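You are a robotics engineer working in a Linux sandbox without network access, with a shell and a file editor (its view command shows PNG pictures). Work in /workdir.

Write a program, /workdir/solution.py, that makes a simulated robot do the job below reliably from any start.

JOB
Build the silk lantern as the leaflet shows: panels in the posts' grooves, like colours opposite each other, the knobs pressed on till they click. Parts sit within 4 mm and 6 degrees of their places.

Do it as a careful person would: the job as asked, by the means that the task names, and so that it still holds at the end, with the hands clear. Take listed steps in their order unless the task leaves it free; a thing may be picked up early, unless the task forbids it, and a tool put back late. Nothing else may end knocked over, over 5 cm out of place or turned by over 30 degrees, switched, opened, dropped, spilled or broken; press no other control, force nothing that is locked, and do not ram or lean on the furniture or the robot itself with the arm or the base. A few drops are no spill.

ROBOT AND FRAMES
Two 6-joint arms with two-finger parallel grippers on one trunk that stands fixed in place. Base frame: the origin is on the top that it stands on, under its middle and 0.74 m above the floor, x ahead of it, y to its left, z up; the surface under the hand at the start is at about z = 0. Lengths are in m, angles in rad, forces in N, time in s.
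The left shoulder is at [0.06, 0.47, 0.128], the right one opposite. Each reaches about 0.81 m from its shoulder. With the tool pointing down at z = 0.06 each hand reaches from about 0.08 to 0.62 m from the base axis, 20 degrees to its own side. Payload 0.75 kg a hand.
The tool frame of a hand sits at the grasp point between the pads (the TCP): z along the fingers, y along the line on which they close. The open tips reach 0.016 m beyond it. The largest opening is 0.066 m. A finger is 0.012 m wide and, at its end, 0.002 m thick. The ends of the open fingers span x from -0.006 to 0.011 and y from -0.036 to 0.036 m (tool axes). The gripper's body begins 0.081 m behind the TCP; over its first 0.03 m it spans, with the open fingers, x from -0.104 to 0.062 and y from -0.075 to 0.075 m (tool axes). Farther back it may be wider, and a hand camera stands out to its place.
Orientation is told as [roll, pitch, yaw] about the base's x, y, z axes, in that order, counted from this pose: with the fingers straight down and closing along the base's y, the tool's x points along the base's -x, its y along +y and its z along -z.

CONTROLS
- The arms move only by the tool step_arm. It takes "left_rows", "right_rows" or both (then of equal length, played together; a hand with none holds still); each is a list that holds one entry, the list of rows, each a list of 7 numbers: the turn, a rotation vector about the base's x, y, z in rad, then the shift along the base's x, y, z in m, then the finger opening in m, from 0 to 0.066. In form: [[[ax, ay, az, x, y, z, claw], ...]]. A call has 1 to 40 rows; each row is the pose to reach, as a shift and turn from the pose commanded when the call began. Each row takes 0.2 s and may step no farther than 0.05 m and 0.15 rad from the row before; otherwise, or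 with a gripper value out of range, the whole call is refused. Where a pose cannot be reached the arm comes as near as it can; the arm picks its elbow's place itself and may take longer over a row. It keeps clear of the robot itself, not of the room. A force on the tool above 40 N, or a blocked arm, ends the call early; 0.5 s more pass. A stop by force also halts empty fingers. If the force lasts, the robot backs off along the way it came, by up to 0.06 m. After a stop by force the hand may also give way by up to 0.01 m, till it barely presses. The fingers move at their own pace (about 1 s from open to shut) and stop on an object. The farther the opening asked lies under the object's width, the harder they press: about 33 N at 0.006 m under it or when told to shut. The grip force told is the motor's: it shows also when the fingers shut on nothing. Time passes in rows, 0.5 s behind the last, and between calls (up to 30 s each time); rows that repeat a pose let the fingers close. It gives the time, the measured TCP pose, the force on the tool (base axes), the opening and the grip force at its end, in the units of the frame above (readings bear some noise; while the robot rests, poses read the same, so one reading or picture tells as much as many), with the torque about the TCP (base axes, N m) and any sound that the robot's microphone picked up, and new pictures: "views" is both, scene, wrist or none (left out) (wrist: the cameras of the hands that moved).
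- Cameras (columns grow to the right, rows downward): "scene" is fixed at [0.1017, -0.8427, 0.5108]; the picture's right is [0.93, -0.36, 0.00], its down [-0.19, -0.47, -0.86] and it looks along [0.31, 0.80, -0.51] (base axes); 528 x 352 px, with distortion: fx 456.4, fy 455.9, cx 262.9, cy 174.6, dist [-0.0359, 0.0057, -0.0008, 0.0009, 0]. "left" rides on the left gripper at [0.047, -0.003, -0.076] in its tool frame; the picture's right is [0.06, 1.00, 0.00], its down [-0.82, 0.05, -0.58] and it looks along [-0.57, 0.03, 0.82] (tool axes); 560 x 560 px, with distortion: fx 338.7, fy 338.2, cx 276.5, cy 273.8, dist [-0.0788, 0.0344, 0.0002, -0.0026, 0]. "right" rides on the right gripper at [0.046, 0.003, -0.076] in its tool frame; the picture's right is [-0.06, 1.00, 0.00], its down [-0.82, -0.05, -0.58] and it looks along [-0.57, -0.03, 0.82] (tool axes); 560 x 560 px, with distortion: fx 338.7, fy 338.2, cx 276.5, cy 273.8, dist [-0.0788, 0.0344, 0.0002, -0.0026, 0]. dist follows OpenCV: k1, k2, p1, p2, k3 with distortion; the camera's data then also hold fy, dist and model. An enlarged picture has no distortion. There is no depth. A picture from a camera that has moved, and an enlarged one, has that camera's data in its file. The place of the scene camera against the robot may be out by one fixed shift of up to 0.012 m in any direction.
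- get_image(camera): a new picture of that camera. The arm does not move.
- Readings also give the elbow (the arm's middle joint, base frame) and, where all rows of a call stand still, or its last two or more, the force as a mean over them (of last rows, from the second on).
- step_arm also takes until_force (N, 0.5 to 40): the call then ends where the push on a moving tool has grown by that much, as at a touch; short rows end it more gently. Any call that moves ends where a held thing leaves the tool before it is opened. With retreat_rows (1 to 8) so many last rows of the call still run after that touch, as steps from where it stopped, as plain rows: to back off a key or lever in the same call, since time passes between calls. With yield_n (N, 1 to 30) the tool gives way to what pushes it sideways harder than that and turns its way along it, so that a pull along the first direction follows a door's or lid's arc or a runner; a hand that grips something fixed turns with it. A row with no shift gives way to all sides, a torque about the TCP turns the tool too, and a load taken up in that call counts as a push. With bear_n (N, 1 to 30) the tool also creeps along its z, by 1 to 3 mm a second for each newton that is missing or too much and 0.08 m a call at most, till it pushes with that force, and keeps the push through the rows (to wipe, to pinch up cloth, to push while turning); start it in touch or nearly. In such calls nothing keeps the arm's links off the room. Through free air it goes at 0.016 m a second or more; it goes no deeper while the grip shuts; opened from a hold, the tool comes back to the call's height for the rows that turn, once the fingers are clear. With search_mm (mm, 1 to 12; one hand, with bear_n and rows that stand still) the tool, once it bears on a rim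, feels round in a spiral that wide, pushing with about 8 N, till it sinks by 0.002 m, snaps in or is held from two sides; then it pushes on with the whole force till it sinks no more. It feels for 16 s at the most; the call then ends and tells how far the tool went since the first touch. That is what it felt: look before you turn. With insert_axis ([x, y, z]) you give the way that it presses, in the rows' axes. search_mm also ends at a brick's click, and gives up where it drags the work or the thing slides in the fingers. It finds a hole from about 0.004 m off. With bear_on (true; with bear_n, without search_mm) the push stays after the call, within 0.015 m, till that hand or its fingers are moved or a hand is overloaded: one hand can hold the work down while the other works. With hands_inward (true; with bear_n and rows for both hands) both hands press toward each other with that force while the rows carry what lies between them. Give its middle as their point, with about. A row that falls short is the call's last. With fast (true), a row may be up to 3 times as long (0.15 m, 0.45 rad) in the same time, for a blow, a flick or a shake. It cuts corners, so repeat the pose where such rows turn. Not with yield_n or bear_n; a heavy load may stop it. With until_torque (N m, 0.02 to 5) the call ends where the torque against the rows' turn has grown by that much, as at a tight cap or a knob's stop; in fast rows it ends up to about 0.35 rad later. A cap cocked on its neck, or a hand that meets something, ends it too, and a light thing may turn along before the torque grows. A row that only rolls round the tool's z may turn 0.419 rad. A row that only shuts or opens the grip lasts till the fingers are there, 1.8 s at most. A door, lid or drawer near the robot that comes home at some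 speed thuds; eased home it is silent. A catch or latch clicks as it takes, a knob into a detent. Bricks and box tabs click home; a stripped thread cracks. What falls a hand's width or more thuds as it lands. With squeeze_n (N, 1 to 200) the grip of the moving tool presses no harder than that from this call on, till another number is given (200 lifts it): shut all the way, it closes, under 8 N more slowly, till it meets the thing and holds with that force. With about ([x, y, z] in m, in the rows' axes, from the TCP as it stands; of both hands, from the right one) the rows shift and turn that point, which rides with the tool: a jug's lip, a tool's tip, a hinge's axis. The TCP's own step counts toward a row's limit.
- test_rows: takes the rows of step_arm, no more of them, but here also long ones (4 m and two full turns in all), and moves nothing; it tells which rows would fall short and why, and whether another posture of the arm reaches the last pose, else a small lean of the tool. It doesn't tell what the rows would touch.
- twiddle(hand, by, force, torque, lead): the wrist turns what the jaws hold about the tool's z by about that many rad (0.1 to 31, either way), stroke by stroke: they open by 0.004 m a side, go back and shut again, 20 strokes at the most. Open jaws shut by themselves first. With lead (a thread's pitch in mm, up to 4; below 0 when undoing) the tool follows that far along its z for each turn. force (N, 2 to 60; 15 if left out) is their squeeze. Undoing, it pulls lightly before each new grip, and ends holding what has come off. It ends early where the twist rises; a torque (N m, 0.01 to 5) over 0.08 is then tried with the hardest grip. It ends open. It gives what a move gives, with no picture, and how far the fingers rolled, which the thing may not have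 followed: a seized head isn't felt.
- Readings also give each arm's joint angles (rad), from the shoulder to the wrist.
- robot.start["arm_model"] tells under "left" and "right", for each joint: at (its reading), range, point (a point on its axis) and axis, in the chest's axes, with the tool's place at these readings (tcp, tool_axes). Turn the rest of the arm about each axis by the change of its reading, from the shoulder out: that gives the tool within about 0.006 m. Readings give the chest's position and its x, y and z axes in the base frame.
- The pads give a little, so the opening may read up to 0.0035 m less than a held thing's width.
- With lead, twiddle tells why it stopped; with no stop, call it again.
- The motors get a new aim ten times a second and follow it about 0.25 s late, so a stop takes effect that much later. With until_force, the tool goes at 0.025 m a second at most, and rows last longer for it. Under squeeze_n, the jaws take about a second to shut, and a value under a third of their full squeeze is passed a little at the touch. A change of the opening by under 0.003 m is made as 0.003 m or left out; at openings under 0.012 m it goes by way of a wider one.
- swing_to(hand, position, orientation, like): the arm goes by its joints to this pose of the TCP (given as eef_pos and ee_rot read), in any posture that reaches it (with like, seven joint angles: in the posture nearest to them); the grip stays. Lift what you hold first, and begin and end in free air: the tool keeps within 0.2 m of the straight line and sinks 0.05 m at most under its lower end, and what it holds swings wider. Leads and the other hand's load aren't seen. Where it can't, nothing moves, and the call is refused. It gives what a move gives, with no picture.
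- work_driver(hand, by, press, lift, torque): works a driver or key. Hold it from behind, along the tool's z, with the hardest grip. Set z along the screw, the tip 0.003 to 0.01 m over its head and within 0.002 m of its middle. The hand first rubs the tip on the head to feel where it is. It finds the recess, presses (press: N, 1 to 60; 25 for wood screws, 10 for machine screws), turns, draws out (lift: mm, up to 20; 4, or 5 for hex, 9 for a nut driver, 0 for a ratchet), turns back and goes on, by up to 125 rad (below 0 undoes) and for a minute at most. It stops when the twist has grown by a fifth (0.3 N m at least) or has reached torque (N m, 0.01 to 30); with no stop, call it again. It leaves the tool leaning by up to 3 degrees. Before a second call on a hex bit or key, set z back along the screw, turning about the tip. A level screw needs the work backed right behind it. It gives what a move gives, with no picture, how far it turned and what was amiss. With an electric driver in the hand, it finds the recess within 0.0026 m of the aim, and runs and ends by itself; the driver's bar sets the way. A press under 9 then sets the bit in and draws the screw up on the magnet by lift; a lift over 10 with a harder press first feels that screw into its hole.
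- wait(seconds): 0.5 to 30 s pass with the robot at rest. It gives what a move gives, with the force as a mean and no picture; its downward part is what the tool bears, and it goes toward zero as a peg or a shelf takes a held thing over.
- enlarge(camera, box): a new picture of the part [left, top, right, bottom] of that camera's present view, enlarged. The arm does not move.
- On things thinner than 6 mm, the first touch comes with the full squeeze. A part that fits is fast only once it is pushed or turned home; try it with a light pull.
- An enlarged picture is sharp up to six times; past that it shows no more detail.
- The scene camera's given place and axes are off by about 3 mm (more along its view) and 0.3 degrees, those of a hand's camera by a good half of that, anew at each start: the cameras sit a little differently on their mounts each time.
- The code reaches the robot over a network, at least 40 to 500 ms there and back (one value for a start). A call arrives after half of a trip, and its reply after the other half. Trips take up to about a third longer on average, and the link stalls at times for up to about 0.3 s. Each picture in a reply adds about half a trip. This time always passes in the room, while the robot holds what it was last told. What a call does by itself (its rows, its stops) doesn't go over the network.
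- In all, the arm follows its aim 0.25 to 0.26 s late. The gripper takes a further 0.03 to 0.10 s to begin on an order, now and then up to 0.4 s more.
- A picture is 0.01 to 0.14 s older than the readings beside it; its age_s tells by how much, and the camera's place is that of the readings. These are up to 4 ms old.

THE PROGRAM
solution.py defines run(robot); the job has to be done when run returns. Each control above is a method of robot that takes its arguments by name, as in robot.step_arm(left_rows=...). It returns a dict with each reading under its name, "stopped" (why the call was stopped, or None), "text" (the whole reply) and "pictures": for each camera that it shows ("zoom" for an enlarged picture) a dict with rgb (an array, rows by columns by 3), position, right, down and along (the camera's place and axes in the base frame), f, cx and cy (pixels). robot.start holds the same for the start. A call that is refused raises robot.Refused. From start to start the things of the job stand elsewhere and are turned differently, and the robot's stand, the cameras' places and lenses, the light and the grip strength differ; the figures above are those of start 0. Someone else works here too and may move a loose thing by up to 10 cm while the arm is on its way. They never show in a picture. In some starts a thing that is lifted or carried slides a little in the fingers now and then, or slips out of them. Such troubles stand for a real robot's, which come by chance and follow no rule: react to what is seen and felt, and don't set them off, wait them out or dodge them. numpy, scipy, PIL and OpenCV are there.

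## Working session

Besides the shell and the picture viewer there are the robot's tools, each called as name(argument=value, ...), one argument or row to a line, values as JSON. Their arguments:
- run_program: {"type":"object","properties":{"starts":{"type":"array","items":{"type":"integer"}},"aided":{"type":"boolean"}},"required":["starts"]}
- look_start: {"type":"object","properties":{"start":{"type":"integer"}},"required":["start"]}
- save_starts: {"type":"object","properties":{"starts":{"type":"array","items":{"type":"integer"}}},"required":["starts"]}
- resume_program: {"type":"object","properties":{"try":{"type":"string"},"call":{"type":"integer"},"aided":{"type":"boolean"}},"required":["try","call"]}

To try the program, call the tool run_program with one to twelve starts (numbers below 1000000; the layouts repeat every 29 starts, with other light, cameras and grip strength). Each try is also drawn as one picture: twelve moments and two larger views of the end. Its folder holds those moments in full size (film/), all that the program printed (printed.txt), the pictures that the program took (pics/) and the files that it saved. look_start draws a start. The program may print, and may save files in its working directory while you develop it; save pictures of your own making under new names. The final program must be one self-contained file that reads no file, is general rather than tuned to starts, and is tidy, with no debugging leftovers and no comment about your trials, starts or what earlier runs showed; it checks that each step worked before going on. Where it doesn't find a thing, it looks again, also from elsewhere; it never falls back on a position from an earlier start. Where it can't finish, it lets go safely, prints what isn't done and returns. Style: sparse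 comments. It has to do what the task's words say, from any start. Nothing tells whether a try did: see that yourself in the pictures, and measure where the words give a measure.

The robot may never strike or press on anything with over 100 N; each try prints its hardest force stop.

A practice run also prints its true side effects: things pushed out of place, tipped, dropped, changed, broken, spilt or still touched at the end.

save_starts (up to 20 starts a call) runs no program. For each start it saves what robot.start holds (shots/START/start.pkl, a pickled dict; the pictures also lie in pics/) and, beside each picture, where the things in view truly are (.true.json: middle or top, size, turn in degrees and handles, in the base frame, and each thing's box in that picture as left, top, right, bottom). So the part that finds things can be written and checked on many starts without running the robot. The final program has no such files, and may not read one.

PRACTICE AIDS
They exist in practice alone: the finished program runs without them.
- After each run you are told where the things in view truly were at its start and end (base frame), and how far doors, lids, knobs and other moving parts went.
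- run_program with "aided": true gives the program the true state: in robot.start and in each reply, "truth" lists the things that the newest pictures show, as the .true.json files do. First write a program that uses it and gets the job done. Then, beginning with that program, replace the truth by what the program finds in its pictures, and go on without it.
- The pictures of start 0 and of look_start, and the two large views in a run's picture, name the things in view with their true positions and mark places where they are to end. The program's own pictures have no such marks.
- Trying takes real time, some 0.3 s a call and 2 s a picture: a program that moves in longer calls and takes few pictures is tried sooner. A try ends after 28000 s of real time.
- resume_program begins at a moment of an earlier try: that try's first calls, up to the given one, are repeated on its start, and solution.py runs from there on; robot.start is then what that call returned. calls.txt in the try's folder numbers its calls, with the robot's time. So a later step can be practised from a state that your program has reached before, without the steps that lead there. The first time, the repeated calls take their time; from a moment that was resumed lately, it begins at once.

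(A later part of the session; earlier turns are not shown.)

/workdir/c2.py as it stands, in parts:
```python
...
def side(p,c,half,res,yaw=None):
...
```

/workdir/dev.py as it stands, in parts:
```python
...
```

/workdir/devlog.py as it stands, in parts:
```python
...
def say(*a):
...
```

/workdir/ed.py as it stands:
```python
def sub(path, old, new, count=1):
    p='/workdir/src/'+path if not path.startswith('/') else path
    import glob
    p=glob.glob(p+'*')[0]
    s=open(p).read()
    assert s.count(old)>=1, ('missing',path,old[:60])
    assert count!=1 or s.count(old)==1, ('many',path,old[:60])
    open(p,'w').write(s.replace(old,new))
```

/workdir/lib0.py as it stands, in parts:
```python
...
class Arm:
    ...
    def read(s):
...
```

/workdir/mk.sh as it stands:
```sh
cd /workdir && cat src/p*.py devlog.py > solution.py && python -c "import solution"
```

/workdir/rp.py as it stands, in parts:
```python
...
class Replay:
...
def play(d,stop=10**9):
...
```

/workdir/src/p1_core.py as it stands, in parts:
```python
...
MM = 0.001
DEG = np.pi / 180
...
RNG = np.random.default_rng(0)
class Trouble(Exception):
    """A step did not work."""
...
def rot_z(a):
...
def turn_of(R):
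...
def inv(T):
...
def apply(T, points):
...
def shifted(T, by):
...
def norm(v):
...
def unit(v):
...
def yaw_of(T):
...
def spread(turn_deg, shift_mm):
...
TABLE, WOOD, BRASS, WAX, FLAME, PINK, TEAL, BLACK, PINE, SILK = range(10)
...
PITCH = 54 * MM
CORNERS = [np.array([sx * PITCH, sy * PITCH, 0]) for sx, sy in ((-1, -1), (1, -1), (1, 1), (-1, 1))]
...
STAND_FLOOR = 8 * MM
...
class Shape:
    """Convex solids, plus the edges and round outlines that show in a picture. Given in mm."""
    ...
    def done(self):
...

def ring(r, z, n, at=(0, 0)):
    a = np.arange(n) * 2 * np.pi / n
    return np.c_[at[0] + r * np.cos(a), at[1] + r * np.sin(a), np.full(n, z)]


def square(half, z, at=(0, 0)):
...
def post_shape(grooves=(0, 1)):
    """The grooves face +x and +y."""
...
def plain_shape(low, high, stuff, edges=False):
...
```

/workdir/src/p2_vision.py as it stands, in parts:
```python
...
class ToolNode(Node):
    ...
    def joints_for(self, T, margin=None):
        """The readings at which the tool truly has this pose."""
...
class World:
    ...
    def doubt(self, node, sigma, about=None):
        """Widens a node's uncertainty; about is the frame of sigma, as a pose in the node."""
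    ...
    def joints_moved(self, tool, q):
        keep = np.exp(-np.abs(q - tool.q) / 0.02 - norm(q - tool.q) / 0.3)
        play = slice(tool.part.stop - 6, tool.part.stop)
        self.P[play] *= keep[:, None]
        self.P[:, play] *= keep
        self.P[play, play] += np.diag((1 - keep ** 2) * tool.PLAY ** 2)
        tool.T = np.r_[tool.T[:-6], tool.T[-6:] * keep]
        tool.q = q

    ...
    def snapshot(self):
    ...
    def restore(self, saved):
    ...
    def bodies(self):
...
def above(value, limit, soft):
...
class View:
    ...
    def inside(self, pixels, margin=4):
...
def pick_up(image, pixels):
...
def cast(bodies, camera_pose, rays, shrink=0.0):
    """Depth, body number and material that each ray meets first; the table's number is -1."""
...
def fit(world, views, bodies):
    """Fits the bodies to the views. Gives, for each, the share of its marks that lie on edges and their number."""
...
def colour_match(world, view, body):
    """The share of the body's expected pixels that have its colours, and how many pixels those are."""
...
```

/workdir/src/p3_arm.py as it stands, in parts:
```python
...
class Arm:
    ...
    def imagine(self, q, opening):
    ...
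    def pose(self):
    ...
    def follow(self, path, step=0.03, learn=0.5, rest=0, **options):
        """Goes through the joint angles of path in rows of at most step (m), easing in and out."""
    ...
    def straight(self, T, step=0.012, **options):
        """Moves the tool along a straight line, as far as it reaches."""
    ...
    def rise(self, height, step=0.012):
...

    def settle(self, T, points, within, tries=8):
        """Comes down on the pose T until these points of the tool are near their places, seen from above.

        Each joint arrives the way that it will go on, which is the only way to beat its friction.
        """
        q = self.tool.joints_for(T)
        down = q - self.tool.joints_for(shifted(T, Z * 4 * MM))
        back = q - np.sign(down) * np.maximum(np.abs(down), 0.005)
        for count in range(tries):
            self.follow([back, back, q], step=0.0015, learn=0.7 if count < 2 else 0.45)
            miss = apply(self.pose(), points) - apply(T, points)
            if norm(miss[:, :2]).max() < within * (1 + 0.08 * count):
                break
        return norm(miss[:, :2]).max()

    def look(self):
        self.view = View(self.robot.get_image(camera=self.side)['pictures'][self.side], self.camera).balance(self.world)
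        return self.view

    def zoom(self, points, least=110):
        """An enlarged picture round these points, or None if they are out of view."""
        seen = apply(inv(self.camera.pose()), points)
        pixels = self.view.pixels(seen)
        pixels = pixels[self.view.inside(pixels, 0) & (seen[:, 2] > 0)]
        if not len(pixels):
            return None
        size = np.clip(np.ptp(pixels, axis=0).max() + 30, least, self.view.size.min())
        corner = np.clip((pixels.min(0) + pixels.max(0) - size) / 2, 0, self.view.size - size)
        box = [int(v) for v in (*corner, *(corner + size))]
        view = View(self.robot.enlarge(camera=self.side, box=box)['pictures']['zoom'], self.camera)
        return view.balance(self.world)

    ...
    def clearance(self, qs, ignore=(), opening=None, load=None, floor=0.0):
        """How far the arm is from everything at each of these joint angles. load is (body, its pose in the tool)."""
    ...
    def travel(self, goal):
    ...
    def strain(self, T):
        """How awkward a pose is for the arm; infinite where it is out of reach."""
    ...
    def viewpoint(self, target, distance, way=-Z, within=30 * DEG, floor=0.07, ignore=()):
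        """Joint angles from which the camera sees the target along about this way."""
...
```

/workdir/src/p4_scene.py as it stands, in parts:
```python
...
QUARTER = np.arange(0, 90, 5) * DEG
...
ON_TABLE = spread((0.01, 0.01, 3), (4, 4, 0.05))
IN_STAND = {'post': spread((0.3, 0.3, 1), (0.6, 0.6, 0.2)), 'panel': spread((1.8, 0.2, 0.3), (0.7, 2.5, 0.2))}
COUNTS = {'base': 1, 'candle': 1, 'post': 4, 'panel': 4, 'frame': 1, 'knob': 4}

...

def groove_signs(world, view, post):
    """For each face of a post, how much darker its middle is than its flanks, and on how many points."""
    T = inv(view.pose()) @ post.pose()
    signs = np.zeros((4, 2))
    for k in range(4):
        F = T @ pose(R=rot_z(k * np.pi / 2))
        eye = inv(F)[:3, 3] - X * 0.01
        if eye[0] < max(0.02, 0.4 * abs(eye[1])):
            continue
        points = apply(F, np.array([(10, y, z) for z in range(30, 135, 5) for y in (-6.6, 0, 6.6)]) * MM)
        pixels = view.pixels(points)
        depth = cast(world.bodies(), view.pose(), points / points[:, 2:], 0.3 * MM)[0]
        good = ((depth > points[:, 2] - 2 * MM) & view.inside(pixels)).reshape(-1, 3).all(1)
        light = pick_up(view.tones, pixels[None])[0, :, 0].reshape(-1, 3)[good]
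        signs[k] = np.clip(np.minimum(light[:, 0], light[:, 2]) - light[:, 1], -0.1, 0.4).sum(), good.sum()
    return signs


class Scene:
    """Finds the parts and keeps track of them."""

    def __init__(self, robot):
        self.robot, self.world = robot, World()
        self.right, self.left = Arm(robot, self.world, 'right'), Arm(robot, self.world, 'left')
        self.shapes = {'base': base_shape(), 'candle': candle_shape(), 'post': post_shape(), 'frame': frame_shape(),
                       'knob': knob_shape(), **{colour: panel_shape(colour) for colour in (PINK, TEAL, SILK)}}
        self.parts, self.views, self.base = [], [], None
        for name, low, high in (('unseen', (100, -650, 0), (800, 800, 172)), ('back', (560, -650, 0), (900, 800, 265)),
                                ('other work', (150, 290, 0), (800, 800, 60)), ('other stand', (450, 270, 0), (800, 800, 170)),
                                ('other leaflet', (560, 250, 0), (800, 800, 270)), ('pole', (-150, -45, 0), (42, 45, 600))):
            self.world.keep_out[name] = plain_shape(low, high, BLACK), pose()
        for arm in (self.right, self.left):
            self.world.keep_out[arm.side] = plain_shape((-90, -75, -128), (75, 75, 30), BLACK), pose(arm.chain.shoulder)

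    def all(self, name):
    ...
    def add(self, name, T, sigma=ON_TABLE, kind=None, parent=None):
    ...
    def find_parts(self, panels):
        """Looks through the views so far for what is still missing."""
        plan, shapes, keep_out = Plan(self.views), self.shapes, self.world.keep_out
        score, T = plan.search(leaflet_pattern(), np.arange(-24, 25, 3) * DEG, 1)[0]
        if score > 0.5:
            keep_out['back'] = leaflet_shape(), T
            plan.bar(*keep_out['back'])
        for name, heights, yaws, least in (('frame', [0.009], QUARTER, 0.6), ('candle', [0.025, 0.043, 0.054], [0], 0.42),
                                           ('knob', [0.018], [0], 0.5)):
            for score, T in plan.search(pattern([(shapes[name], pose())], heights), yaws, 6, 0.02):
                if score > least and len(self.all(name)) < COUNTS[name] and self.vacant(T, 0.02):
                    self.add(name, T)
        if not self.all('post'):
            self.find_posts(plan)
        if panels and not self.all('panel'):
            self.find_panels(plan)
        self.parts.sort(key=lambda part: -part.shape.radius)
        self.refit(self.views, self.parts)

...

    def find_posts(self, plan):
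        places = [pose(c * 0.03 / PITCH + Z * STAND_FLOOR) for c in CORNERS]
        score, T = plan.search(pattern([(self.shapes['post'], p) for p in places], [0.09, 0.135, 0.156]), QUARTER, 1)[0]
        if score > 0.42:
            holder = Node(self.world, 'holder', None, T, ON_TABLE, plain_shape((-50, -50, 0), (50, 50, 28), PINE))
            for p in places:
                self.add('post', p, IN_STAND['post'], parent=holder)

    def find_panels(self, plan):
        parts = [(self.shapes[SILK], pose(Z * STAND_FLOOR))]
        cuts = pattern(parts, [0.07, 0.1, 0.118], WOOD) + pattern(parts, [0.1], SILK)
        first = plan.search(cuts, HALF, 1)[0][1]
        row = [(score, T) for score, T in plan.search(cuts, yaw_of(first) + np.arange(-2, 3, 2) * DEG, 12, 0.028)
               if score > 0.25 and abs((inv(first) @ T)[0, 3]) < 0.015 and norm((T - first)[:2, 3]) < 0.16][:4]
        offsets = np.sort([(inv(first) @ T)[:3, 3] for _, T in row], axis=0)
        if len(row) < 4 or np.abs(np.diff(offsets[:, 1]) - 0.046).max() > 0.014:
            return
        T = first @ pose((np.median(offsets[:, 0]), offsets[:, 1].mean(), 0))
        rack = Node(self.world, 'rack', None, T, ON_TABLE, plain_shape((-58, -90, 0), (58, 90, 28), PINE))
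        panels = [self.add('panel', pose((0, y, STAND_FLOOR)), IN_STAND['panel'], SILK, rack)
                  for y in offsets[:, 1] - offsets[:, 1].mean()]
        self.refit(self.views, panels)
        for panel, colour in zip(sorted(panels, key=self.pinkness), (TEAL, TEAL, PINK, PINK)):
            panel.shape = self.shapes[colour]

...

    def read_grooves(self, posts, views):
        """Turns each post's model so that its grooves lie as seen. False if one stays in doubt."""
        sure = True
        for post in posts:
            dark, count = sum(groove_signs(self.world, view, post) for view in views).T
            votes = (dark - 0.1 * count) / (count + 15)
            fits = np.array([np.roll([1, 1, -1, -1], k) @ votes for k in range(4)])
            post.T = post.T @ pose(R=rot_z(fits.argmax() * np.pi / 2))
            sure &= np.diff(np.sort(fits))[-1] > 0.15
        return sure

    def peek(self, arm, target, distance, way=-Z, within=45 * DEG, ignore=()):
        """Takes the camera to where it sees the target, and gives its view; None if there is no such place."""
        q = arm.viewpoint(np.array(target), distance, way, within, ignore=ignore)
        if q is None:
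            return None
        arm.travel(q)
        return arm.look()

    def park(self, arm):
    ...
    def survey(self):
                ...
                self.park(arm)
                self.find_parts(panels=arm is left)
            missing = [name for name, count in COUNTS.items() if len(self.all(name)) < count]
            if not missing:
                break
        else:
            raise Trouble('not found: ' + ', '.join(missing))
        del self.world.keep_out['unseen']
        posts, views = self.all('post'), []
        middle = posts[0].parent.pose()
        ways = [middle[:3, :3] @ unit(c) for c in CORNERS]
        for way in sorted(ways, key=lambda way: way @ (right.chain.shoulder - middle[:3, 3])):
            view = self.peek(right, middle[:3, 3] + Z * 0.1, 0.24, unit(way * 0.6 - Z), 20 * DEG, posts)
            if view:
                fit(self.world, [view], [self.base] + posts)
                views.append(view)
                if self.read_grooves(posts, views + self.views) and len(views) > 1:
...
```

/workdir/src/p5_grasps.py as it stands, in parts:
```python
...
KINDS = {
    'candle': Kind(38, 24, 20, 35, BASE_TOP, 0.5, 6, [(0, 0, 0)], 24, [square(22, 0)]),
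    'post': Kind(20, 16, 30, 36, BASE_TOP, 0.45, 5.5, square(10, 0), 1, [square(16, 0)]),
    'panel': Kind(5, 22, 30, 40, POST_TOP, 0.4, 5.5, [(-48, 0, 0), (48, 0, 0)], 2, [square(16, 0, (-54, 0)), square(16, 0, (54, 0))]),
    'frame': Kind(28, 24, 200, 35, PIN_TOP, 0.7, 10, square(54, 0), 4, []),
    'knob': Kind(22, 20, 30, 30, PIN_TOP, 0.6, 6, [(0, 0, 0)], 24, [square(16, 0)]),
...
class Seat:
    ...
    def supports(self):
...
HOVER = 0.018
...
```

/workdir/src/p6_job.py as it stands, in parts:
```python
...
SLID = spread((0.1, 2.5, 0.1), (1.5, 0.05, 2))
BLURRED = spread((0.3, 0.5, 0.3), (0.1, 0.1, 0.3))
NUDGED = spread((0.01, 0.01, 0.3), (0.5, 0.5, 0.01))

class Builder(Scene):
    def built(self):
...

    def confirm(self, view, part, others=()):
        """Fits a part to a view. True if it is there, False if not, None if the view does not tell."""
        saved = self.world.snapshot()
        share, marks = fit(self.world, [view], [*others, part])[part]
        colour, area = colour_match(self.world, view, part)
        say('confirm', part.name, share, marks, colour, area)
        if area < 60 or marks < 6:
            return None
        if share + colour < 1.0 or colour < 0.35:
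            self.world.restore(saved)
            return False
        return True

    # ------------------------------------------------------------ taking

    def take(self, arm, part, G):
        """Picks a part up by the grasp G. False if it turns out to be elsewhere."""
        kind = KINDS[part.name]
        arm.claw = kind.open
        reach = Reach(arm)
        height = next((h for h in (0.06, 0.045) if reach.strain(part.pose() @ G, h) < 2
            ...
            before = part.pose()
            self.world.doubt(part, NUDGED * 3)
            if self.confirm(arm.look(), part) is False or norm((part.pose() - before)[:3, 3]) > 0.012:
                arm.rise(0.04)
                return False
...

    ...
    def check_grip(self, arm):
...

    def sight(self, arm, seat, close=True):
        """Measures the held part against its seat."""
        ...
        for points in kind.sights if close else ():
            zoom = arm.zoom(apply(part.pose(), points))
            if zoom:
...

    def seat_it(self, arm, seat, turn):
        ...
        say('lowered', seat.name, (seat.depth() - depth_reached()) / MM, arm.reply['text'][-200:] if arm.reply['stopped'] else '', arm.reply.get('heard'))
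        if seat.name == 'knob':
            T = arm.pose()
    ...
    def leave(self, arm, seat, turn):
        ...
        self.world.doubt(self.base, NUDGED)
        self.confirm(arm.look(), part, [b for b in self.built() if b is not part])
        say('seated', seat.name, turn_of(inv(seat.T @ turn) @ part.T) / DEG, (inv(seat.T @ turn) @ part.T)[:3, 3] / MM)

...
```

```bash
cd /workdir && python - <<'EOF'
from ed import sub
sub('p2','keep = np.exp(-np.abs(q - tool.q) / 0.02 - norm(q - tool.q) / 0.3)','keep = np.exp(-(np.abs(q - tool.q) / 0.08 + norm(q - tool.q) / 0.3) ** 2)')
s=open('src/p3_arm.py').read()
i=s.index('    def settle('); j=s.index('    def look(')
s=s[:i]+'''    def settle(self, T, points, within, tries=8):
        """Comes down on the pose T until these points of the tool are near their places, seen from above.

        Each joint arrives the way that it will go on. It sticks and jumps, so this takes a few tries.
        """
        for count in range(tries):
            q = self.tool.joints_for(T)
            down = q - self.tool.joints_for(shifted(T, Z * 4 * MM))
            back = q - np.sign(down) * np.maximum(np.abs(down), 0.005)
            self.follow([back, back, q], step=0.0015, learn=0.6 if count == 0 else 0.3)
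            miss = norm((apply(self.pose(), points) - apply(T, points))[:, :2]).max()
            if miss < within * (1 + 0.12 * count):
                break
        return miss

'''+s[j:]
open('src/p3_arm.py','w').write(s)
s=open('src/p6_job.py').read()
i=s.index('    def sight('); j=s.index("        if seat.name == 'knob':")
s=s[:i]+'''    def watch(self, seat):
        """Puts the left camera where it sees a panel's seat from the side."""
        left, right, T = self.left, self.right, seat.pose()
        target = apply(T, Z * seat.depth())
        out = unit((target - left.chain.shoulder) * (1, 1, 0))
        normal = T[:3, 1] * np.sign(T[:3, 1] @ out)
        low = right.tool.joints_for(shifted(right.pose(), Z * (T[2, 3] - right.held.pose()[2, 3])))
        for way, distance in itertools.product((unit(normal + 0.6 * out), out), (0.27, 0.33)):
            q = left.viewpoint(target + Z * 0.01, distance, unit(way - 0.4 * Z), 22 * DEG, ignore=[right.held])
            if q is not None:
                with right.imagine(low, right.opening):
                    free = left.clearance([q])[0] > 0.04
                if free:
                    left.travel(q)
                    return [left]
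        return []

    def sight(self, arm, seat, close=True, watchers=()):
        """Measures the held part against its seat."""
        part, kind, world = arm.held, KINDS[seat.name], self.world
        self.check_grip(arm)
        views, pads = [eye.look() for eye in (arm, *watchers)], inv(part.T) @ pose(Z * 6 * MM)
        saved = world.snapshot()
        for scale in (1, 4):
            world.restore(saved)
            world.doubt(part, SLID * scale, pads)
            world.doubt(self.base, NUDGED * scale)
            for post in seat.supports():
                world.doubt(post, WOBBLE)
            found = fit(world, views, self.built() + [part])
            if found[part][0] > 0.7:
                break
        say('sight', scale, [(b.name, *f) for b, f in found.items() if f[1]], 'in hand', turn_of(part.T @ self.G) / DEG, (part.T @ self.G)[:3, 3] / MM)
        if close:
            zooms = [arm.zoom(apply(part.pose() @ self.G, Z * 0) * 0 + apply(part.pose(), points)) for points in kind.sights if arm.faces(apply(part.pose(), points))]
            zooms += [eye.zoom(apply(seat.pose(), square(0.064, seat.depth()) * (1, 0.2, 1))) for eye in watchers]
            zooms = [zoom for zoom in zooms if zoom]
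            world.doubt(part, BLURRED, pads)
            world.doubt(self.base, NUDGED)
            fine = fit(world, zooms, self.built() + [part])
            say('  zoom', [(b.name, *f) for b, f in fine.items() if f[1]], turn_of(part.T @ self.G) / DEG, (part.T @ self.G)[:3, 3] / MM)
        return found[part]

    def seat_it(self, arm, seat, turn):
        part, kind = arm.held, KINDS[seat.name]

        def aim(depth, offset=np.zeros(3)):
            return shifted(seat.pose() @ turn @ inv(part.T), Z * (seat.depth() - depth) + offset)

        def depth_reached():
            return seat.depth() - apply(inv(seat.pose()) @ part.pose(), kind.feet)[:, 2].max()

        def state():
            return apply(inv(seat.pose() @ turn) @ part.pose(), kind.feet[:2]) / MM - (kind.feet[:2] + Z * seat.depth()) / MM, [turn_of(inv(s.T) @ s.part.T)[:2] / DEG for s in seat.posts]

        height = next((h for h in (0.04, 0.028) if arm.strain(aim(-h)) < 1.5), HOVER)
        arm.travel(arm.tool.joints_for(aim(-height)))
        self.sight(arm, seat, False)
        watchers = self.watch(seat) if seat.name == 'panel' else []
        arm.straight(aim(-10 * MM), 0.006)
        self.sight(arm, seat, True, watchers)
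        stages = [d for d in np.array([kind.probe / MM, 13, 25, 45, 70, 95]) * MM if d < seat.depth() - 3 * MM] + [seat.depth()]
        for attempt in range(12):
            offset = np.r_[RNG.normal(size=2), 0] * min(attempt, 4) * 0.1 * MM
            arm.straight(aim(-3 * MM), 0.004)
            self.sight(arm, seat, True, watchers)
            miss = arm.settle(aim(-1.5 * MM, offset), apply(part.T, kind.feet), kind.within)
            say('settled', seat.name, attempt, miss / MM, *state())
            for depth in stages:
                T = shifted(arm.pose(), Z * (depth_reached() - depth)) if depth == stages[0] else aim(depth)
                arm.straight(T, 0.0015 if depth < 0.015 else 0.004, learn=0)
                felt = depth_reached()
                self.sight(arm, seat, bool(watchers) and depth < 0.03, watchers)
                say('  stage', depth / MM, felt / MM, depth_reached() / MM, *state())
                if depth_reached() < depth - 2.7 * MM:
                    break
            else:
                break
            arm.rise(depth_reached() + 5 * MM, 0.004)
        else:
            raise Trouble('the %s does not go in' % seat.name)
        say('lowered', seat.name, (seat.depth() - depth_reached()) / MM, arm.reply['text'][-200:] if arm.reply['stopped'] else '', arm.reply.get('heard'))
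        if watchers:
            self.park(self.left)
'''+s[j:]
s=s.replace('arm.zoom(apply(part.pose() @ self.G, Z * 0) * 0 + apply(part.pose(), points))','arm.zoom(apply(part.pose(), points))')
open('src/p6_job.py','w').write(s)
sub('p6','BLURRED = spread','WOBBLE = spread((0.25, 0.25, 0.2), (0.1, 0.1, 0.1))\nBLURRED = spread')
sub('p3','''    def zoom(self''','''    def faces(self, points):
        """Whether the points lie on the camera's side of the fingers."""
        return apply(inv(self.camera.pose()), points.mean(0)) @ (0, 1, -0.15) < 0

    def zoom(self''')
EOF
sh mk.sh
```

```text
(no output)
```

run_program(
  starts=[2],
)

```text
start 2: the program ran to its end; ended at 293 s after 165 calls; force stops 0; side effects: none; picture: runs/015_start2/film.png
truly, at the start (base frame, m): lantern base middle [0.306, -0.209, 0.015], turned -83.0 degrees; battery candle middle [0.109, -0.249, 0.033], turned -88.0 degrees; grooved post middle [0.439, -0.293, 0.088], turned -92.0 degrees; grooved post middle [0.437, -0.353, 0.088], turned -2.0 degrees; grooved post middle [0.497, -0.356, 0.088], turned -92.0 degrees; grooved post middle [0.499, -0.296, 0.088], turned 178.0 degrees; pink silk panel middle [0.439, 0.058, 0.065], turned -2.0 degrees; teal silk panel middle [0.437, 0.017, 0.065], turned -2.0 degrees; pink silk panel middle [0.434, -0.079, 0.065], turned -2.0 degrees; teal silk panel middle [0.436, -0.029, 0.065], turned -2.0 degrees; lantern frame middle [0.173, 0.078, 0.006], turned -85.0 degrees; brass knob middle [0.207, -0.366, 0.013], turned 147.0 degrees; brass knob middle [0.461, -0.181, 0.013], turned -110.0 degrees; brass knob middle [0.298, -0.361, 0.013], turned 35.0 degrees; brass knob middle [0.167, -0.192, 0.013], turned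 -144.0 degrees; panel holder middle [0.436, -0.008, 0.014], turned -92.0 degrees
truly, at the end (base frame, m): lantern base middle [0.306, -0.209, 0.015], turned -83.0 degrees; battery candle middle [0.306, -0.208, 0.041], turned -122.0 degrees; grooved post middle [0.246, -0.161, 0.088], turned -83.0 degrees; grooved post middle [0.258, -0.268, 0.088], turned 7.0 degrees; grooved post middle [0.353, -0.149, 0.088], turned -173.0 degrees; grooved post middle [0.499, -0.296, 0.088], turned 178.0 degrees; pink silk panel middle [0.439, 0.058, 0.065], turned -2.0 degrees; teal silk panel middle [0.437, 0.017, 0.065], turned -2.0 degrees; pink silk panel middle [0.434, -0.079, 0.065], turned -2.0 degrees; teal silk panel middle [0.436, -0.029, 0.065], turned -2.0 degrees; lantern frame middle [0.173, 0.078, 0.006], turned -85.0 degrees; brass knob middle [0.207, -0.366, 0.013], turned 147.0 degrees; brass knob middle [0.461, -0.181, 0.013], turned -110.0 degrees; brass knob middle [0.298, -0.361, 0.013], turned 35.0 degrees; brass knob middle [0.167, -0.192, 0.013], turned -144.0 degrees; post holder middle [0.468, -0.325, 0.014], turned -92.0 degrees
Not done: missed the post
```

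```bash
cd /workdir && d=$(ls -d runs/* | tail -1); sed -n '/plan panel/,$p' $d/say.txt | grep -v -E 'zoom|sight|confirm' | cut -d' ' -f1,3- | cut -c1-150 | head -70
```

```text
(no output)
```

```bash
cd /workdir && d=$(ls -d runs/* | tail -1); tail -22 $d/say.txt | cut -d' ' -f1,3- | cut -c1-170; tail -4 $d/calls.txt | cut -c1-50;  OMP_NUM_THREADS=1 python ov.py $d 400 3 161 163 r163 2>&1 | tail -1
```

```text
135 plan post [0.00 0.00 -1.00]
137 confirm post 0.79 117 0.77 4359
139 confirm post 0.88 138 0.74 7813
142 grip post 19.20 0.26 [-0.33 -0.05 1.76]
145 sight 1 [[base 0.96 139] [candle 1.00 67] [post 0.97 183]] in hand [-0.57 0.14 0.07] [0.25 -0.27 -1.83]
147 sight 1 [[base 0.98 149] [candle 1.00 71] [post 0.96 186]] in hand [-0.65 0.31 0.10] [-0.27 -0.35 -1.26]
148   zoom [[base 0.99 170] [post 0.86 313]] [-0.75 0.17 0.13] [-0.28 -0.34 -1.20]
150 sight 1 [[base 0.99 154] [candle 0.99 75] [post 0.94 183]] in hand [-0.68 0.23 0.10] [-0.17 -0.35 -1.39]
151   zoom [[base 0.99 167] [post 0.87 314]] [-0.73 0.14 0.12] [-0.20 -0.33 -1.28]
153 settled post 0 0.35 [[0.31 0.15 1.40] [0.31 0.18 1.38]] []
155 sight 1 [[base 1.00 154] [candle 0.99 75] [post 0.96 179]] in hand [-0.71 0.87 0.25] [-0.45 -0.36 -0.93]
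155   stage 5.50 4.99 5.03 [[1.80 -0.25 -5.21] [1.79 -0.17 -5.03]] []
157 sight 1 [[base 0.99 156] [candle 0.97 80] [post 0.94 173]] in hand [-0.69 0.95 0.24] [-0.56 -0.39 -0.80]
157   stage 13.00 12.31 12.29 [[1.26 -0.53 -12.43] [1.26 -0.57 -12.29]] []
159 sight 1 [[base 0.99 159] [candle 0.98 82] [post 0.95 174]] in hand [-0.68 0.93 0.26] [-0.50 -0.39 -0.90]
159   stage 20.00 19.08 18.99 [[0.96 -0.53 -19.03] [0.96 -0.62 -18.99]] []
159 lowered post 1.01  None
162 confirm post 0.68 112 0.91 5083
162 seated post [-0.05 -0.02 0.22] [-0.05 0.02 -0.28]
162 plan post [0.00 0.00 -1.00]
164 confirm post 0.33 78 0.42 4381
165 cpu 37.30
162 285.2 s get_image
163 290.4 s step_arm
164 290.5 s get_image
165 292.5 s step_arm
IndexError: list index out of range
```

```bash
cd /workdir && d=$(ls -d runs/* | tail -1); grep 'confirm post' $d/say.txt | head -3 | cut -c1-80; cat >> ov.py <<'EOF'
EOF
OMP_NUM_THREADS=1 python ov.py $d 480 3 137 164 r164 2>&1 | tail -1
```

```text
68 t146 confirm post 0.82 77 0.94 4260
70 t148 confirm post 0.92 105 0.96 7399
97 t187 confirm post 0.74 87 0.97 5332
end of log 165
```

View /workdir/v/a.png

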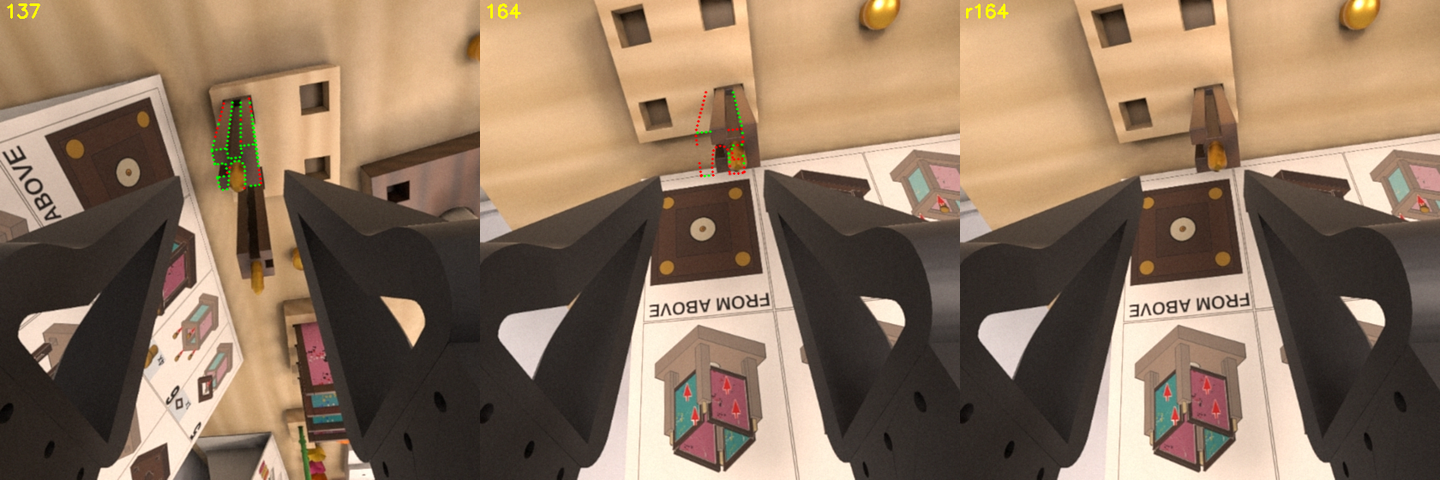

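```bash
cd /workdir && cat > d1.py <<'EOF'
exec(open('rp.py').read())
_fit=fit; R=[]
def fit(world,views,bodies):
    r=_fit(world,views,bodies); i=R[0].i
    if i in (30,33,35,37,39,41,68,70,99,101,137,139,162,164) :
        N={}
        for n in world.nodes: N.setdefault(n.name,[]).append(n)
        if 'holder' in N: print(i,'base',(N['base'][0].pose()[:2,3]*1e3).round(1),'holder',(N['holder'][0].T[:2,3]*1e3).round(1),round(yaw_of(N['holder'][0].T)/DEG,1),[(p.pose()[:2,3]*1e3).round(0).tolist() for p in N['post'] if p.parent is N['holder'][0]],(N['right'][0].T/DEG).round(1))
    return r
_i=Replay.__init__
def ii(s,*a): _i(s,*a); R.append(s)
Replay.__init__=ii
b=play('runs/015_start2')
EOF
OMP_NUM_THREADS=1 python d1.py
```

```text
30 base [ 304.1 -209.7] holder [ 468.6 -331.6] -7.3 [[435.0, -356.0], [495.0, -364.0], [502.0, -308.0], [442.0, -299.0]] [-0.3 -0.3 -0.3  0.4 -0.2 -1.6 -0.1  0.1 -0.1 -0.8  0.   0.   0.  -0.  -0.   0. ]
33 base [ 304. -210.] holder [ 468.4 -332.7] -7.3 [[435.0, -356.0], [495.0, -365.0], [501.0, -309.0], [442.0, -299.0]] [-0.3 -0.3  0.2  0.1 -0.2 -1.5 -0.  -0.3  0.  -0.5  0.1  0.1  0.1 -0.2  0.1 -0. ]
35 base [ 303.9 -209.9] holder [ 468.8 -332.4] -6.9 [[435.0, -356.0], [495.0, -363.0], [501.0, -309.0], [442.0, -299.0]] [-0.3 -0.3  0.4  0.1 -0.2 -1.5 -0.  -0.5  0.  -0.4  0.  -0.1 -0.1  0.   0.1 -0.1]
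37 base [ 303.9 -209.9] holder [ 469.1 -333.1] -7.1 [[435.0, -356.0], [496.0, -364.0], [501.0, -309.0], [442.0, -299.0]] [-0.3 -0.3  0.5  0.  -0.3 -1.5  0.  -0.6  0.  -0.4 -0.1  0.   0.  -0.1 -0.1 -0. ]
39 base [ 303.6 -209.1] holder [ 468.6 -331.8] -6.3 [[435.0, -355.0], [495.0, -362.0], [500.0, -308.0], [442.0, -298.0]] [-0.2 -0.4  0.5 -0.1 -0.4 -1.5  0.1 -0.4 -0.1 -0.3 -0.  -0.  -0.1 -0.  -0.2 -0.1]
41 base [ 303.5 -209.1] holder [ 468.4 -332. ] -6.3 [[434.0, -355.0], [495.0, -362.0], [500.0, -308.0], [442.0, -299.0]] [-0.2 -0.4  0.8 -0.  -0.4 -1.6 -0.  -0.6 -0.1 -0.3  0.   0.1  0.2 -0.   0.  -0. ]
68 base [ 303.8 -208.4] holder [ 468.4 -332. ] -6.4 [[435.0, -356.0], [495.0, -362.0], [500.0, -308.0], [442.0, -299.0]] [-0.2 -0.3  1.1 -0.  -0.5 -1.6 -0.  -0.8 -0.2 -0.3  0.  -0.  -0.  -0.1  0.   0. ]
70 base [ 303.8 -208.4] holder [ 468.4 -332. ] -6.4 [[436.0, -356.0], [495.0, -362.0], [500.0, -308.0], [442.0, -299.0]] [-0.2 -0.3  1.2 -0.1 -0.5 -1.6 -0.  -0.8 -0.2 -0.3  0.  -0.  -0.  -0.1  0.   0. ]
99 base [ 304.3 -208.2] holder [ 468.4 -331.8] -6.3 [[495.0, -362.0], [500.0, -308.0], [437.0, -297.0]] [-0.2 -0.4  1.2 -0.1 -0.5 -1.5 -0.  -0.9 -0.3 -0.3 -0.  -0.  -0.1 -0.2 -0.   0. ]
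101 base [ 304.3 -208.2] holder [ 468.4 -331.8] -6.3 [[495.0, -362.0], [500.0, -308.0], [437.0, -298.0]] [-0.2 -0.4  1.2 -0.1 -0.5 -1.5 -0.  -0.9 -0.3 -0.3 -0.  -0.  -0.  -0.3  0.1  0. ]
137 base [ 304.3 -208.2] holder [ 468.4 -331.8] -6.3 [[496.0, -358.0], [500.0, -308.0]] [-0.2 -0.4  1.2 -0.1 -0.5 -1.4 -0.  -1.  -0.3 -0.3 -0.1 -0.  -0.  -0.1 -0.   0.1]
139 base [ 304.3 -208.1] holder [ 468.4 -331.8] -6.3 [[497.0, -357.0], [500.0, -308.0]] [-0.2 -0.4  1.2 -0.1 -0.5 -1.4 -0.  -1.  -0.3 -0.3 -0.1 -0.   0.  -0.1 -0.1  0. ]
162 base [ 306.7 -207.4] holder [ 468.5 -331.7] -6.3 [[500.0, -308.0]] [-0.2 -0.4  1.3 -0.1 -0.5 -1.4 -0.1 -1.  -0.3 -0.2  0.  -0.  -0.1 -0.1 -0.2  0. ]
164 base [ 306.8 -207.4] holder [ 468.5 -331.7] -6.3 [[498.0, -307.0]] [-0.2 -0.4  1.3 -0.1 -0.5 -1.4 -0.1 -1.  -0.4 -0.2 -0.  -0.  -0.  -0.1 -0.   0. ]
Trouble missed the post 165
```

```bash
cd /workdir && python - <<'EOF'
from ed import sub
sub('p1','''def ring(r, z, n''','''def compound(parts):
    """One shape made of (shape, pose) parts."""
    s = Shape()
    for shape, T in parts:
        s.planes += list(shape.planes @ inv(T))
        s.stuff += list(shape.stuff)
        s.cloud.append(apply(T, shape.cloud))
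        e = shape.edges
        s.edges += list(np.c_[apply(T, e[:, :3]), apply(T, e[:, 3:6]), e[:, 6:9] @ T[:3, :3].T, e[:, 9:]])
        s.rounds += [(apply(T, points), slack) for points, slack in shape.rounds]
    return s.done()


def ring(r, z, n''')
sub('p4','''        self.parts, self.views, self.base = [], [], None
''','''        self.shapes['posts'] = compound([(post_shape(()), T) for T in IN_HOLDER])
        self.parts, self.views, self.base = [], [], None
''')
sub('p4',"COUNTS = {'base': 1, 'candle': 1, 'post': 4,","IN_HOLDER = [pose(c * 0.03 / PITCH + Z * STAND_FLOOR) for c in CORNERS]\nCOUNTS = {'base': 1, 'candle': 1, 'posts': 1,")
sub('p4','''        for name, heights, yaws, least in (('frame', [0.009], QUARTER, 0.6), ('candle', [0.025, 0.043, 0.054], [0], 0.42),
                                           ('knob', [0.018], [0], 0.5)):
''','''        for name, heights, yaws, least in (('frame', [0.009], QUARTER, 0.6), ('candle', [0.025, 0.043, 0.054], [0], 0.42),
                                           ('knob', [0.018], [0], 0.5), ('posts', [0.09, 0.135, 0.156], QUARTER, 0.42)):
''')
sub('p4','''        if not self.all('post'):
            self.find_posts(plan)
''','')
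s=open('src/p4_scene.py').read()
i=s.index('    def find_posts('); j=s.index('    def find_panels(')
s=s[:i]+s[j:]
i=s.index("        posts, views = self.all('post'), []")
s=s[:i]+'''        self.study_posts()

    def study_posts(self):
        """Looks at the posts from near, to learn which way their grooves face."""
        right, holder, views = self.right, self.all('posts')[0], []
        ways = [holder.T[:3, :3] @ unit(c) for c in CORNERS]
        for way in sorted(ways, key=lambda way: way @ (right.chain.shoulder - holder.T[:3, 3])):
            view = self.peek(right, holder.T[:3, 3] + Z * 0.1, 0.24, unit(way * 0.6 - Z), 20 * DEG, [holder])
            if view:
                self.track([view], holder, [ON_TABLE * 0.5, ON_TABLE * 2], others=[self.base])
                views.append(view)
            turns, sure = zip(*(groove_turn(self.world, views + self.views, holder.T @ T) for T in IN_HOLDER))
            if all(sure) and len(views) > 1:
                break
        self.parts.remove(holder)
        holder.shape = plain_shape((-50, -50, 0), (50, 50, 28), PINE)
        for T, turn in zip(IN_HOLDER, turns):
            self.add('post', T @ turn, IN_STAND['post'], parent=holder)
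'''
i=s.index('    def read_grooves('); j=s.index('    def peek(')
s=s[:i]+'''    def track(self, views, part, doubts, about=None, others=(), good=1.55):
        """Fits a part with ever wider doubt until it fits well. Gives how well (up to 2), or None if it is out of sight."""
        world, results = self.world, []
        saved = world.snapshot()
        for sigma in doubts:
            world.restore(saved)
            world.doubt(part, sigma, about)
            share, marks = fit(world, views, [*others, part])[part]
            colours, areas = np.array([colour_match(world, view, part) for view in views]).T
            seen = marks > 5 and areas.sum() > 60
            results.append((seen * (share + colours @ areas / (areas.sum() + 1)) - 0.04 * len(results), seen, world.snapshot()))
            say('   track', part.name, share, marks, colours, areas)
            if results[-1][0] > good or not results[0][1]:
                break
        score, seen, state = max(results, key=lambda result: result[0])
        world.restore(state if score > 1.0 else saved)
        return score if seen else None

'''+s[j:]
i=s.index('def groove_signs('); j=s.index('class Scene')
s=s[:i]+'''def groove_turn(world, views, T):
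    """The quarter turn that lays the grooves of a post at T where its faces show dark middles, and whether that is sure."""
    votes, counts = np.zeros(4), np.full(4, 15)
    for view, k in itertools.product(views, range(4)):
        F = inv(view.pose()) @ T @ pose(R=rot_z(k * np.pi / 2))
        eye = inv(F)[:3, 3] - X * 0.01
        if eye[0] < max(0.02, 0.4 * abs(eye[1])):
            continue
        points = apply(F, np.array([(10, y, z) for z in range(30, 135, 5) for y in (-6.6, 0, 6.6)]) * MM)
        pixels = view.pixels(points)
        depth = cast(world.bodies(), view.pose(), points / points[:, 2:], 0.3 * MM)[0]
        good = ((depth > points[:, 2] - 2 * MM) & view.inside(pixels)).reshape(-1, 3).all(1)
        light = pick_up(view.tones, pixels[None])[0, :, 0].reshape(-1, 3)[good]
        votes[k] += (np.clip(np.minimum(light[:, 0], light[:, 2]) - light[:, 1], -0.1, 0.4) - 0.1).sum()
        counts[k] += good.sum()
    fits = np.array([np.roll([1, 1, -1, -1], k) @ (votes / counts) for k in range(4)])
    return pose(R=rot_z(fits.argmax() * np.pi / 2)), np.diff(np.sort(fits))[-1] > 0.15


'''+s[j:]
open('src/p4_scene.py','w').write(s)

s=open('src/p6_job.py').read()
i=s.index('    def confirm('); j=s.index('    # ------------------------------------------------------------ taking')
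s=s[:i]+s[j:]
s=s.replace('''            self.world.doubt(part, NUDGED * 3)
            if self.confirm(arm.look(), part) is False or norm((part.pose() - before)[:3, 3]) > 0.012:
''','''            score = self.track([arm.look()], part, [LEANING[part.name] + ON_TABLE * k for k in (0.3, 1, 2.5)])
            if score is not None and score < 1.1 or norm((part.pose() - before)[:3, 3]) > 0.02:
''')
s=s.replace("        self.confirm(arm.look(), part, [b for b in self.built() if b is not part])","        self.track([arm.look()], part, [np.zeros(6)], others=[b for b in self.built() if b is not part])")
s=s.replace("NUDGED = spread","LEANING = {name: spread((0.5, 0, 0), 0) * (name == 'panel') for name in KINDS}\nNUDGED = spread")
open('src/p6_job.py','w').write(s)
EOF
sh mk.sh
```

```text
(no output)
```

run_program(
  starts=[2],
)

```text
start 2: the program ran to its end; ended at 628 s after 397 calls; force stops 0; side effects: lantern panel3 is still touched; picture: runs/016_start2/film.png
truly, at the start (base frame, m): lantern base middle [0.306, -0.209, 0.015], turned -83.0 degrees; battery candle middle [0.109, -0.249, 0.033], turned -88.0 degrees; grooved post middle [0.439, -0.293, 0.088], turned -92.0 degrees; grooved post middle [0.437, -0.353, 0.088], turned -2.0 degrees; grooved post middle [0.497, -0.356, 0.088], turned -92.0 degrees; grooved post middle [0.499, -0.296, 0.088], turned 178.0 degrees; pink silk panel middle [0.439, 0.058, 0.065], turned -2.0 degrees; teal silk panel middle [0.437, 0.017, 0.065], turned -2.0 degrees; pink silk panel middle [0.434, -0.079, 0.065], turned -2.0 degrees; teal silk panel middle [0.436, -0.029, 0.065], turned -2.0 degrees; lantern frame middle [0.173, 0.078, 0.006], turned -85.0 degrees; brass knob middle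 [0.207, -0.366, 0.013], turned 147.0 degrees; brass knob middle [0.461, -0.181, 0.013], turned -110.0 degrees; brass knob middle [0.298, -0.361, 0.013], turned 35.0 degrees; brass knob middle [0.167, -0.192, 0.013], turned -144.0 degrees; panel holder middle [0.436, -0.008, 0.014], turned -92.0 degrees
truly, at the end (base frame, m): lantern base middle [0.304, -0.208, 0.015], turned -83.0 degrees; grooved post middle [0.243, -0.161, 0.088], turned -82.0 degrees; grooved post middle [0.257, -0.268, 0.088], turned 8.0 degrees; grooved post middle [0.35, -0.147, 0.088], turned -173.0 degrees; grooved post middle [0.364, -0.254, 0.088], turned 97.0 degrees; pink silk panel middle [0.439, 0.058, 0.065], turned -2.0 degrees; teal silk panel middle [0.437, 0.017, 0.065], turned -2.0 degrees; pink silk panel middle [0.311, -0.261, 0.087], turned 7.0 degrees; teal silk panel middle [0.296, -0.157, 0.21], turned 10.0 degrees; lantern frame middle [0.173, 0.078, 0.006], turned -85.0 degrees; brass knob middle [0.207, -0.366, 0.013], turned 147.0 degrees; brass knob middle [0.461, -0.181, 0.013], turned -110.0 degrees; brass knob middle [0.298, -0.361, 0.013], turned 35.0 degrees; brass knob middle [0.167, -0.192, 0.013], turned -144.0 degrees; leaf collar middle [0.26, 0.435, 0.011], turned -60.0 degrees; leaf collar middle [0.255, 0.55, 0.011], turned -108.0 degrees
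Not done: the panel does not go in
```

```bash
cd /workdir && d=$(ls -d runs/* | tail -1); sed -n '/plan panel/,$p' $d/say.txt | grep -v -E 'zoom|sight|track' | cut -d' ' -f1,3- | cut -c1-150 | head -70
```

```text
197 plan panel [0.00 0.00 -1.00]
204 grip panel 3.50 0.53 [0.39 -0.84 2.60]
216 settled panel 0 0.36 [[-0.01 0.29 0.13] [-0.01 0.18 0.14]] [[-0.22 -0.30] [0.13 0.04]]
218   stage 5.50 6.42 6.27 [[0.89 0.12 -6.76] [0.88 -0.34 -6.27]] [[-0.23 -0.25] [0.13 0.04]]
220   stage 13.00 12.72 13.60 [[0.02 -0.05 -13.60] [0.02 0.61 -13.79]] [[-0.26 -0.53] [0.13 -0.07]]
222   stage 25.00 24.94 25.56 [[-0.58 -0.14 -25.56] [-0.58 -0.77 -26.18]] [[-0.27 -1.22] [0.13 0.10]]
224   stage 45.00 44.48 45.61 [[-0.58 -1.08 -45.61] [-0.58 -0.53 -46.21]] [[-0.25 -1.74] [0.13 0.09]]
226   stage 70.00 70.22 69.79 [[3.45 -0.44 -71.20] [3.43 -0.08 -69.79]] [[-0.26 -1.75] [-0.82 0.03]]
228   stage 95.00 94.87 94.13 [[3.62 -1.24 -95.49] [3.61 -1.02 -94.13]] [[-0.30 -1.90] [-0.46 -0.14]]
230   stage 117.00 116.06 114.82 [[3.47 -0.51 -116.61] [3.45 -0.36 -114.82]] [[-0.38 -1.75] [-0.29 -0.26]]
230 lowered panel 2.18  None
233 seated panel [-0.53 0.00 -0.19] [-2.31 0.27 0.01]
233 plan panel [0.26 0.00 -0.97]
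241 grip panel 3.50 0.62 [0.30 0.38 0.18]
257 settled panel 0 0.50 [[-0.63 -0.18 1.40] [-0.63 0.25 1.23]] [[-0.11 0.32] [-0.23 -0.41]]
259   stage 5.50 1.69 -1.58 [[4.42 0.30 0.70] [4.40 -1.42 1.58]] [[0.36 0.19] [-0.51 -0.32]]
265 settled panel 1 0.37 [[0.03 -0.18 0.88] [0.03 -0.12 0.96]] [[-0.20 0.16] [-0.64 -0.02]]
267   stage 5.50 3.59 3.65 [[-0.52 0.84 -3.65] [-0.62 -1.00 -7.63]] [[0.16 1.08] [-0.83 -0.11]]
269   stage 13.00 3.70 5.90 [[0.47 0.76 -5.90] [0.43 -0.63 -8.57]] [[-0.00 1.33] [-1.09 0.07]]
277 settled panel 2 0.45 [[-0.70 0.27 0.61] [-0.70 0.31 0.70]] [[0.32 1.39] [-1.08 -0.04]]
279   stage 5.50 6.17 4.03 [[-8.79 2.09 -4.03] [-9.22 0.24 -12.92]] [[0.80 1.24] [-0.72 0.07]]
281   stage 13.00 6.08 5.70 [[-33.25 5.47 -5.70] [-36.96 2.52 -31.97]] [[0.95 0.44] [-0.75 0.06]]
291 settled panel 3 0.33 [[0.16 -0.03 1.55] [0.15 -0.21 1.51]] [[0.07 -0.22] [-0.72 0.05]]
293   stage 5.50 6.10 5.51 [[-3.65 -0.82 -5.51] [-3.69 -0.46 -8.36]] [[0.39 0.13] [-0.69 0.02]]
295   stage 13.00 12.98 11.12 [[-7.91 -0.02 -11.12] [-8.17 0.16 -18.14]] [[0.63 0.41] [-0.68 0.01]]
297   stage 25.00 17.07 15.38 [[-2.82 -0.73 -15.38] [-2.91 -0.49 -19.74]] [[0.81 0.54] [-0.67 -0.01]]
305 settled panel 4 0.26 [[-0.93 -0.05 1.33] [-0.93 -0.17 1.24]] [[0.88 0.61] [-0.66 -0.01]]
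307   stage 5.50 4.40 3.69 [[0.75 -0.16 -3.82] [0.75 -0.08 -3.69]] [[0.97 0.87] [-0.66 -0.02]]
309   stage 13.00 12.02 11.30 [[-1.19 -0.13 -11.30] [-1.20 -0.34 -12.49]] [[1.15 0.90] [-0.66 -0.02]]
311   stage 25.00 14.99 14.49 [[0.22 -0.03 -14.49] [0.20 0.29 -15.94]] [[1.13 0.84] [-0.66 -0.02]]
316 settled panel 5 0.21 [[-0.10 0.28 1.69] [-0.10 0.22 1.67]] [[1.11 0.82] [-0.66 -0.02]]
318   stage 5.50 5.19 3.76 [[-1.10 -0.24 -3.76] [-1.12 -0.97 -5.44]] [[1.20 0.82] [-0.66 -0.03]]
320   stage 13.00 12.62 11.11 [[0.73 -0.17 -11.14] [0.73 -0.40 -11.11]] [[1.29 0.91] [-0.66 -0.03]]
322   stage 25.00 10.52 12.60 [[-2.92 -1.18 -12.60] [-3.02 -0.92 -17.08]] [[1.31 0.96] [-0.66 -0.03]]
331 settled panel 6 0.53 [[-0.19 -0.50 0.90] [-0.19 -0.79 0.61]] [[1.30 0.95] [-0.65 -0.03]]
333   stage 5.50 5.27 5.21 [[-0.28 0.47 -5.21] [-0.28 -0.01 -5.96]] [[1.30 0.95] [-0.65 -0.03]]
335   stage 13.00 12.45 12.81 [[-7.06 1.99 -12.81] [-7.34 1.22 -20.12]] [[1.49 0.96] [-0.65 -0.04]]
337   stage 25.00 13.28 14.38 [[0.63 2.04 -14.38] [0.63 2.21 -14.65]] [[1.46 0.97] [-0.65 -0.04]]
348 settled panel 7 0.53 [[0.46 1.04 1.45] [0.46 0.98 1.40]] [[1.46 0.97] [-0.65 -0.04]]
350   stage 5.50 4.28 4.59 [[0.74 0.53 -4.59] [0.74 0.18 -5.40]] [[1.46 0.97] [-0.65 -0.04]]
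352   stage 13.00 12.63 10.63 [[-2.10 -0.35 -10.63] [-2.12 -0.19 -12.12]] [[1.44 0.97] [-0.65 -0.04]]
354   stage 25.00 11.70 13.30 [[1.81 1.06 -15.11] [1.80 1.41 -13.30]] [[1.44 0.97] [-0.65 -0.04]]
360 settled panel 8 0.43 [[0.07 -0.04 2.14] [0.07 -0.05 2.08]] [[1.44 0.97] [-0.65 -0.04]]
362   stage 5.50 5.11 3.74 [[-0.65 -0.12 -3.74] [-0.66 -0.66 -4.99]] [[1.44 0.97] [-0.65 -0.04]]
364   stage 13.00 12.53 12.09 [[0.14 0.78 -12.09] [0.14 1.09 -12.54]] [[1.44 0.97] [-0.65 -0.04]]
366   stage 25.00 11.70 13.08 [[-2.54 1.57 -13.08] [-2.57 2.13 -15.21]] [[1.44 0.97] [-0.65 -0.04]]
374 settled panel 9 0.15 [[-0.29 0.09 1.24] [-0.29 -0.13 0.91]] [[1.44 0.97] [-0.65 -0.04]]
376   stage 5.50 5.96 4.17 [[-1.22 0.98 -4.17] [-1.23 0.58 -5.33]] [[1.44 0.97] [-0.65 -0.04]]
378   stage 13.00 9.85 8.56 [[0.22 0.38 -8.56] [0.21 0.07 -9.06]] [[1.44 0.97] [-0.65 -0.04]]
383 settled panel 10 0.30 [[-0.14 0.60 1.45] [-0.14 0.49 1.60]] [[1.44 0.97] [-0.65 -0.04]]
385   stage 5.50 4.92 4.57 [[-0.52 -0.01 -4.57] [-0.53 -0.56 -5.15]] [[1.44 0.97] [-0.65 -0.04]]
387   stage 13.00 5.85 6.51 [[1.00 0.48 -6.76] [1.00 0.07 -6.51]] [[1.44 0.97] [-0.65 -0.04]]
392 settled panel 11 0.34 [[-0.35 1.58 1.43] [-0.35 1.71 1.10]] [[1.44 0.97] [-0.65 -0.04]]
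394   stage 5.50 5.17 4.62 [[0.22 1.51 -4.62] [0.22 1.25 -4.71]] [[1.44 0.97] [-0.65 -0.04]]
396   stage 13.00 5.36 4.99 [[1.75 1.19 -6.20] [1.75 1.21 -4.99]] [[1.44 0.97] [-0.65 -0.04]]
397 cpu 70.93
```

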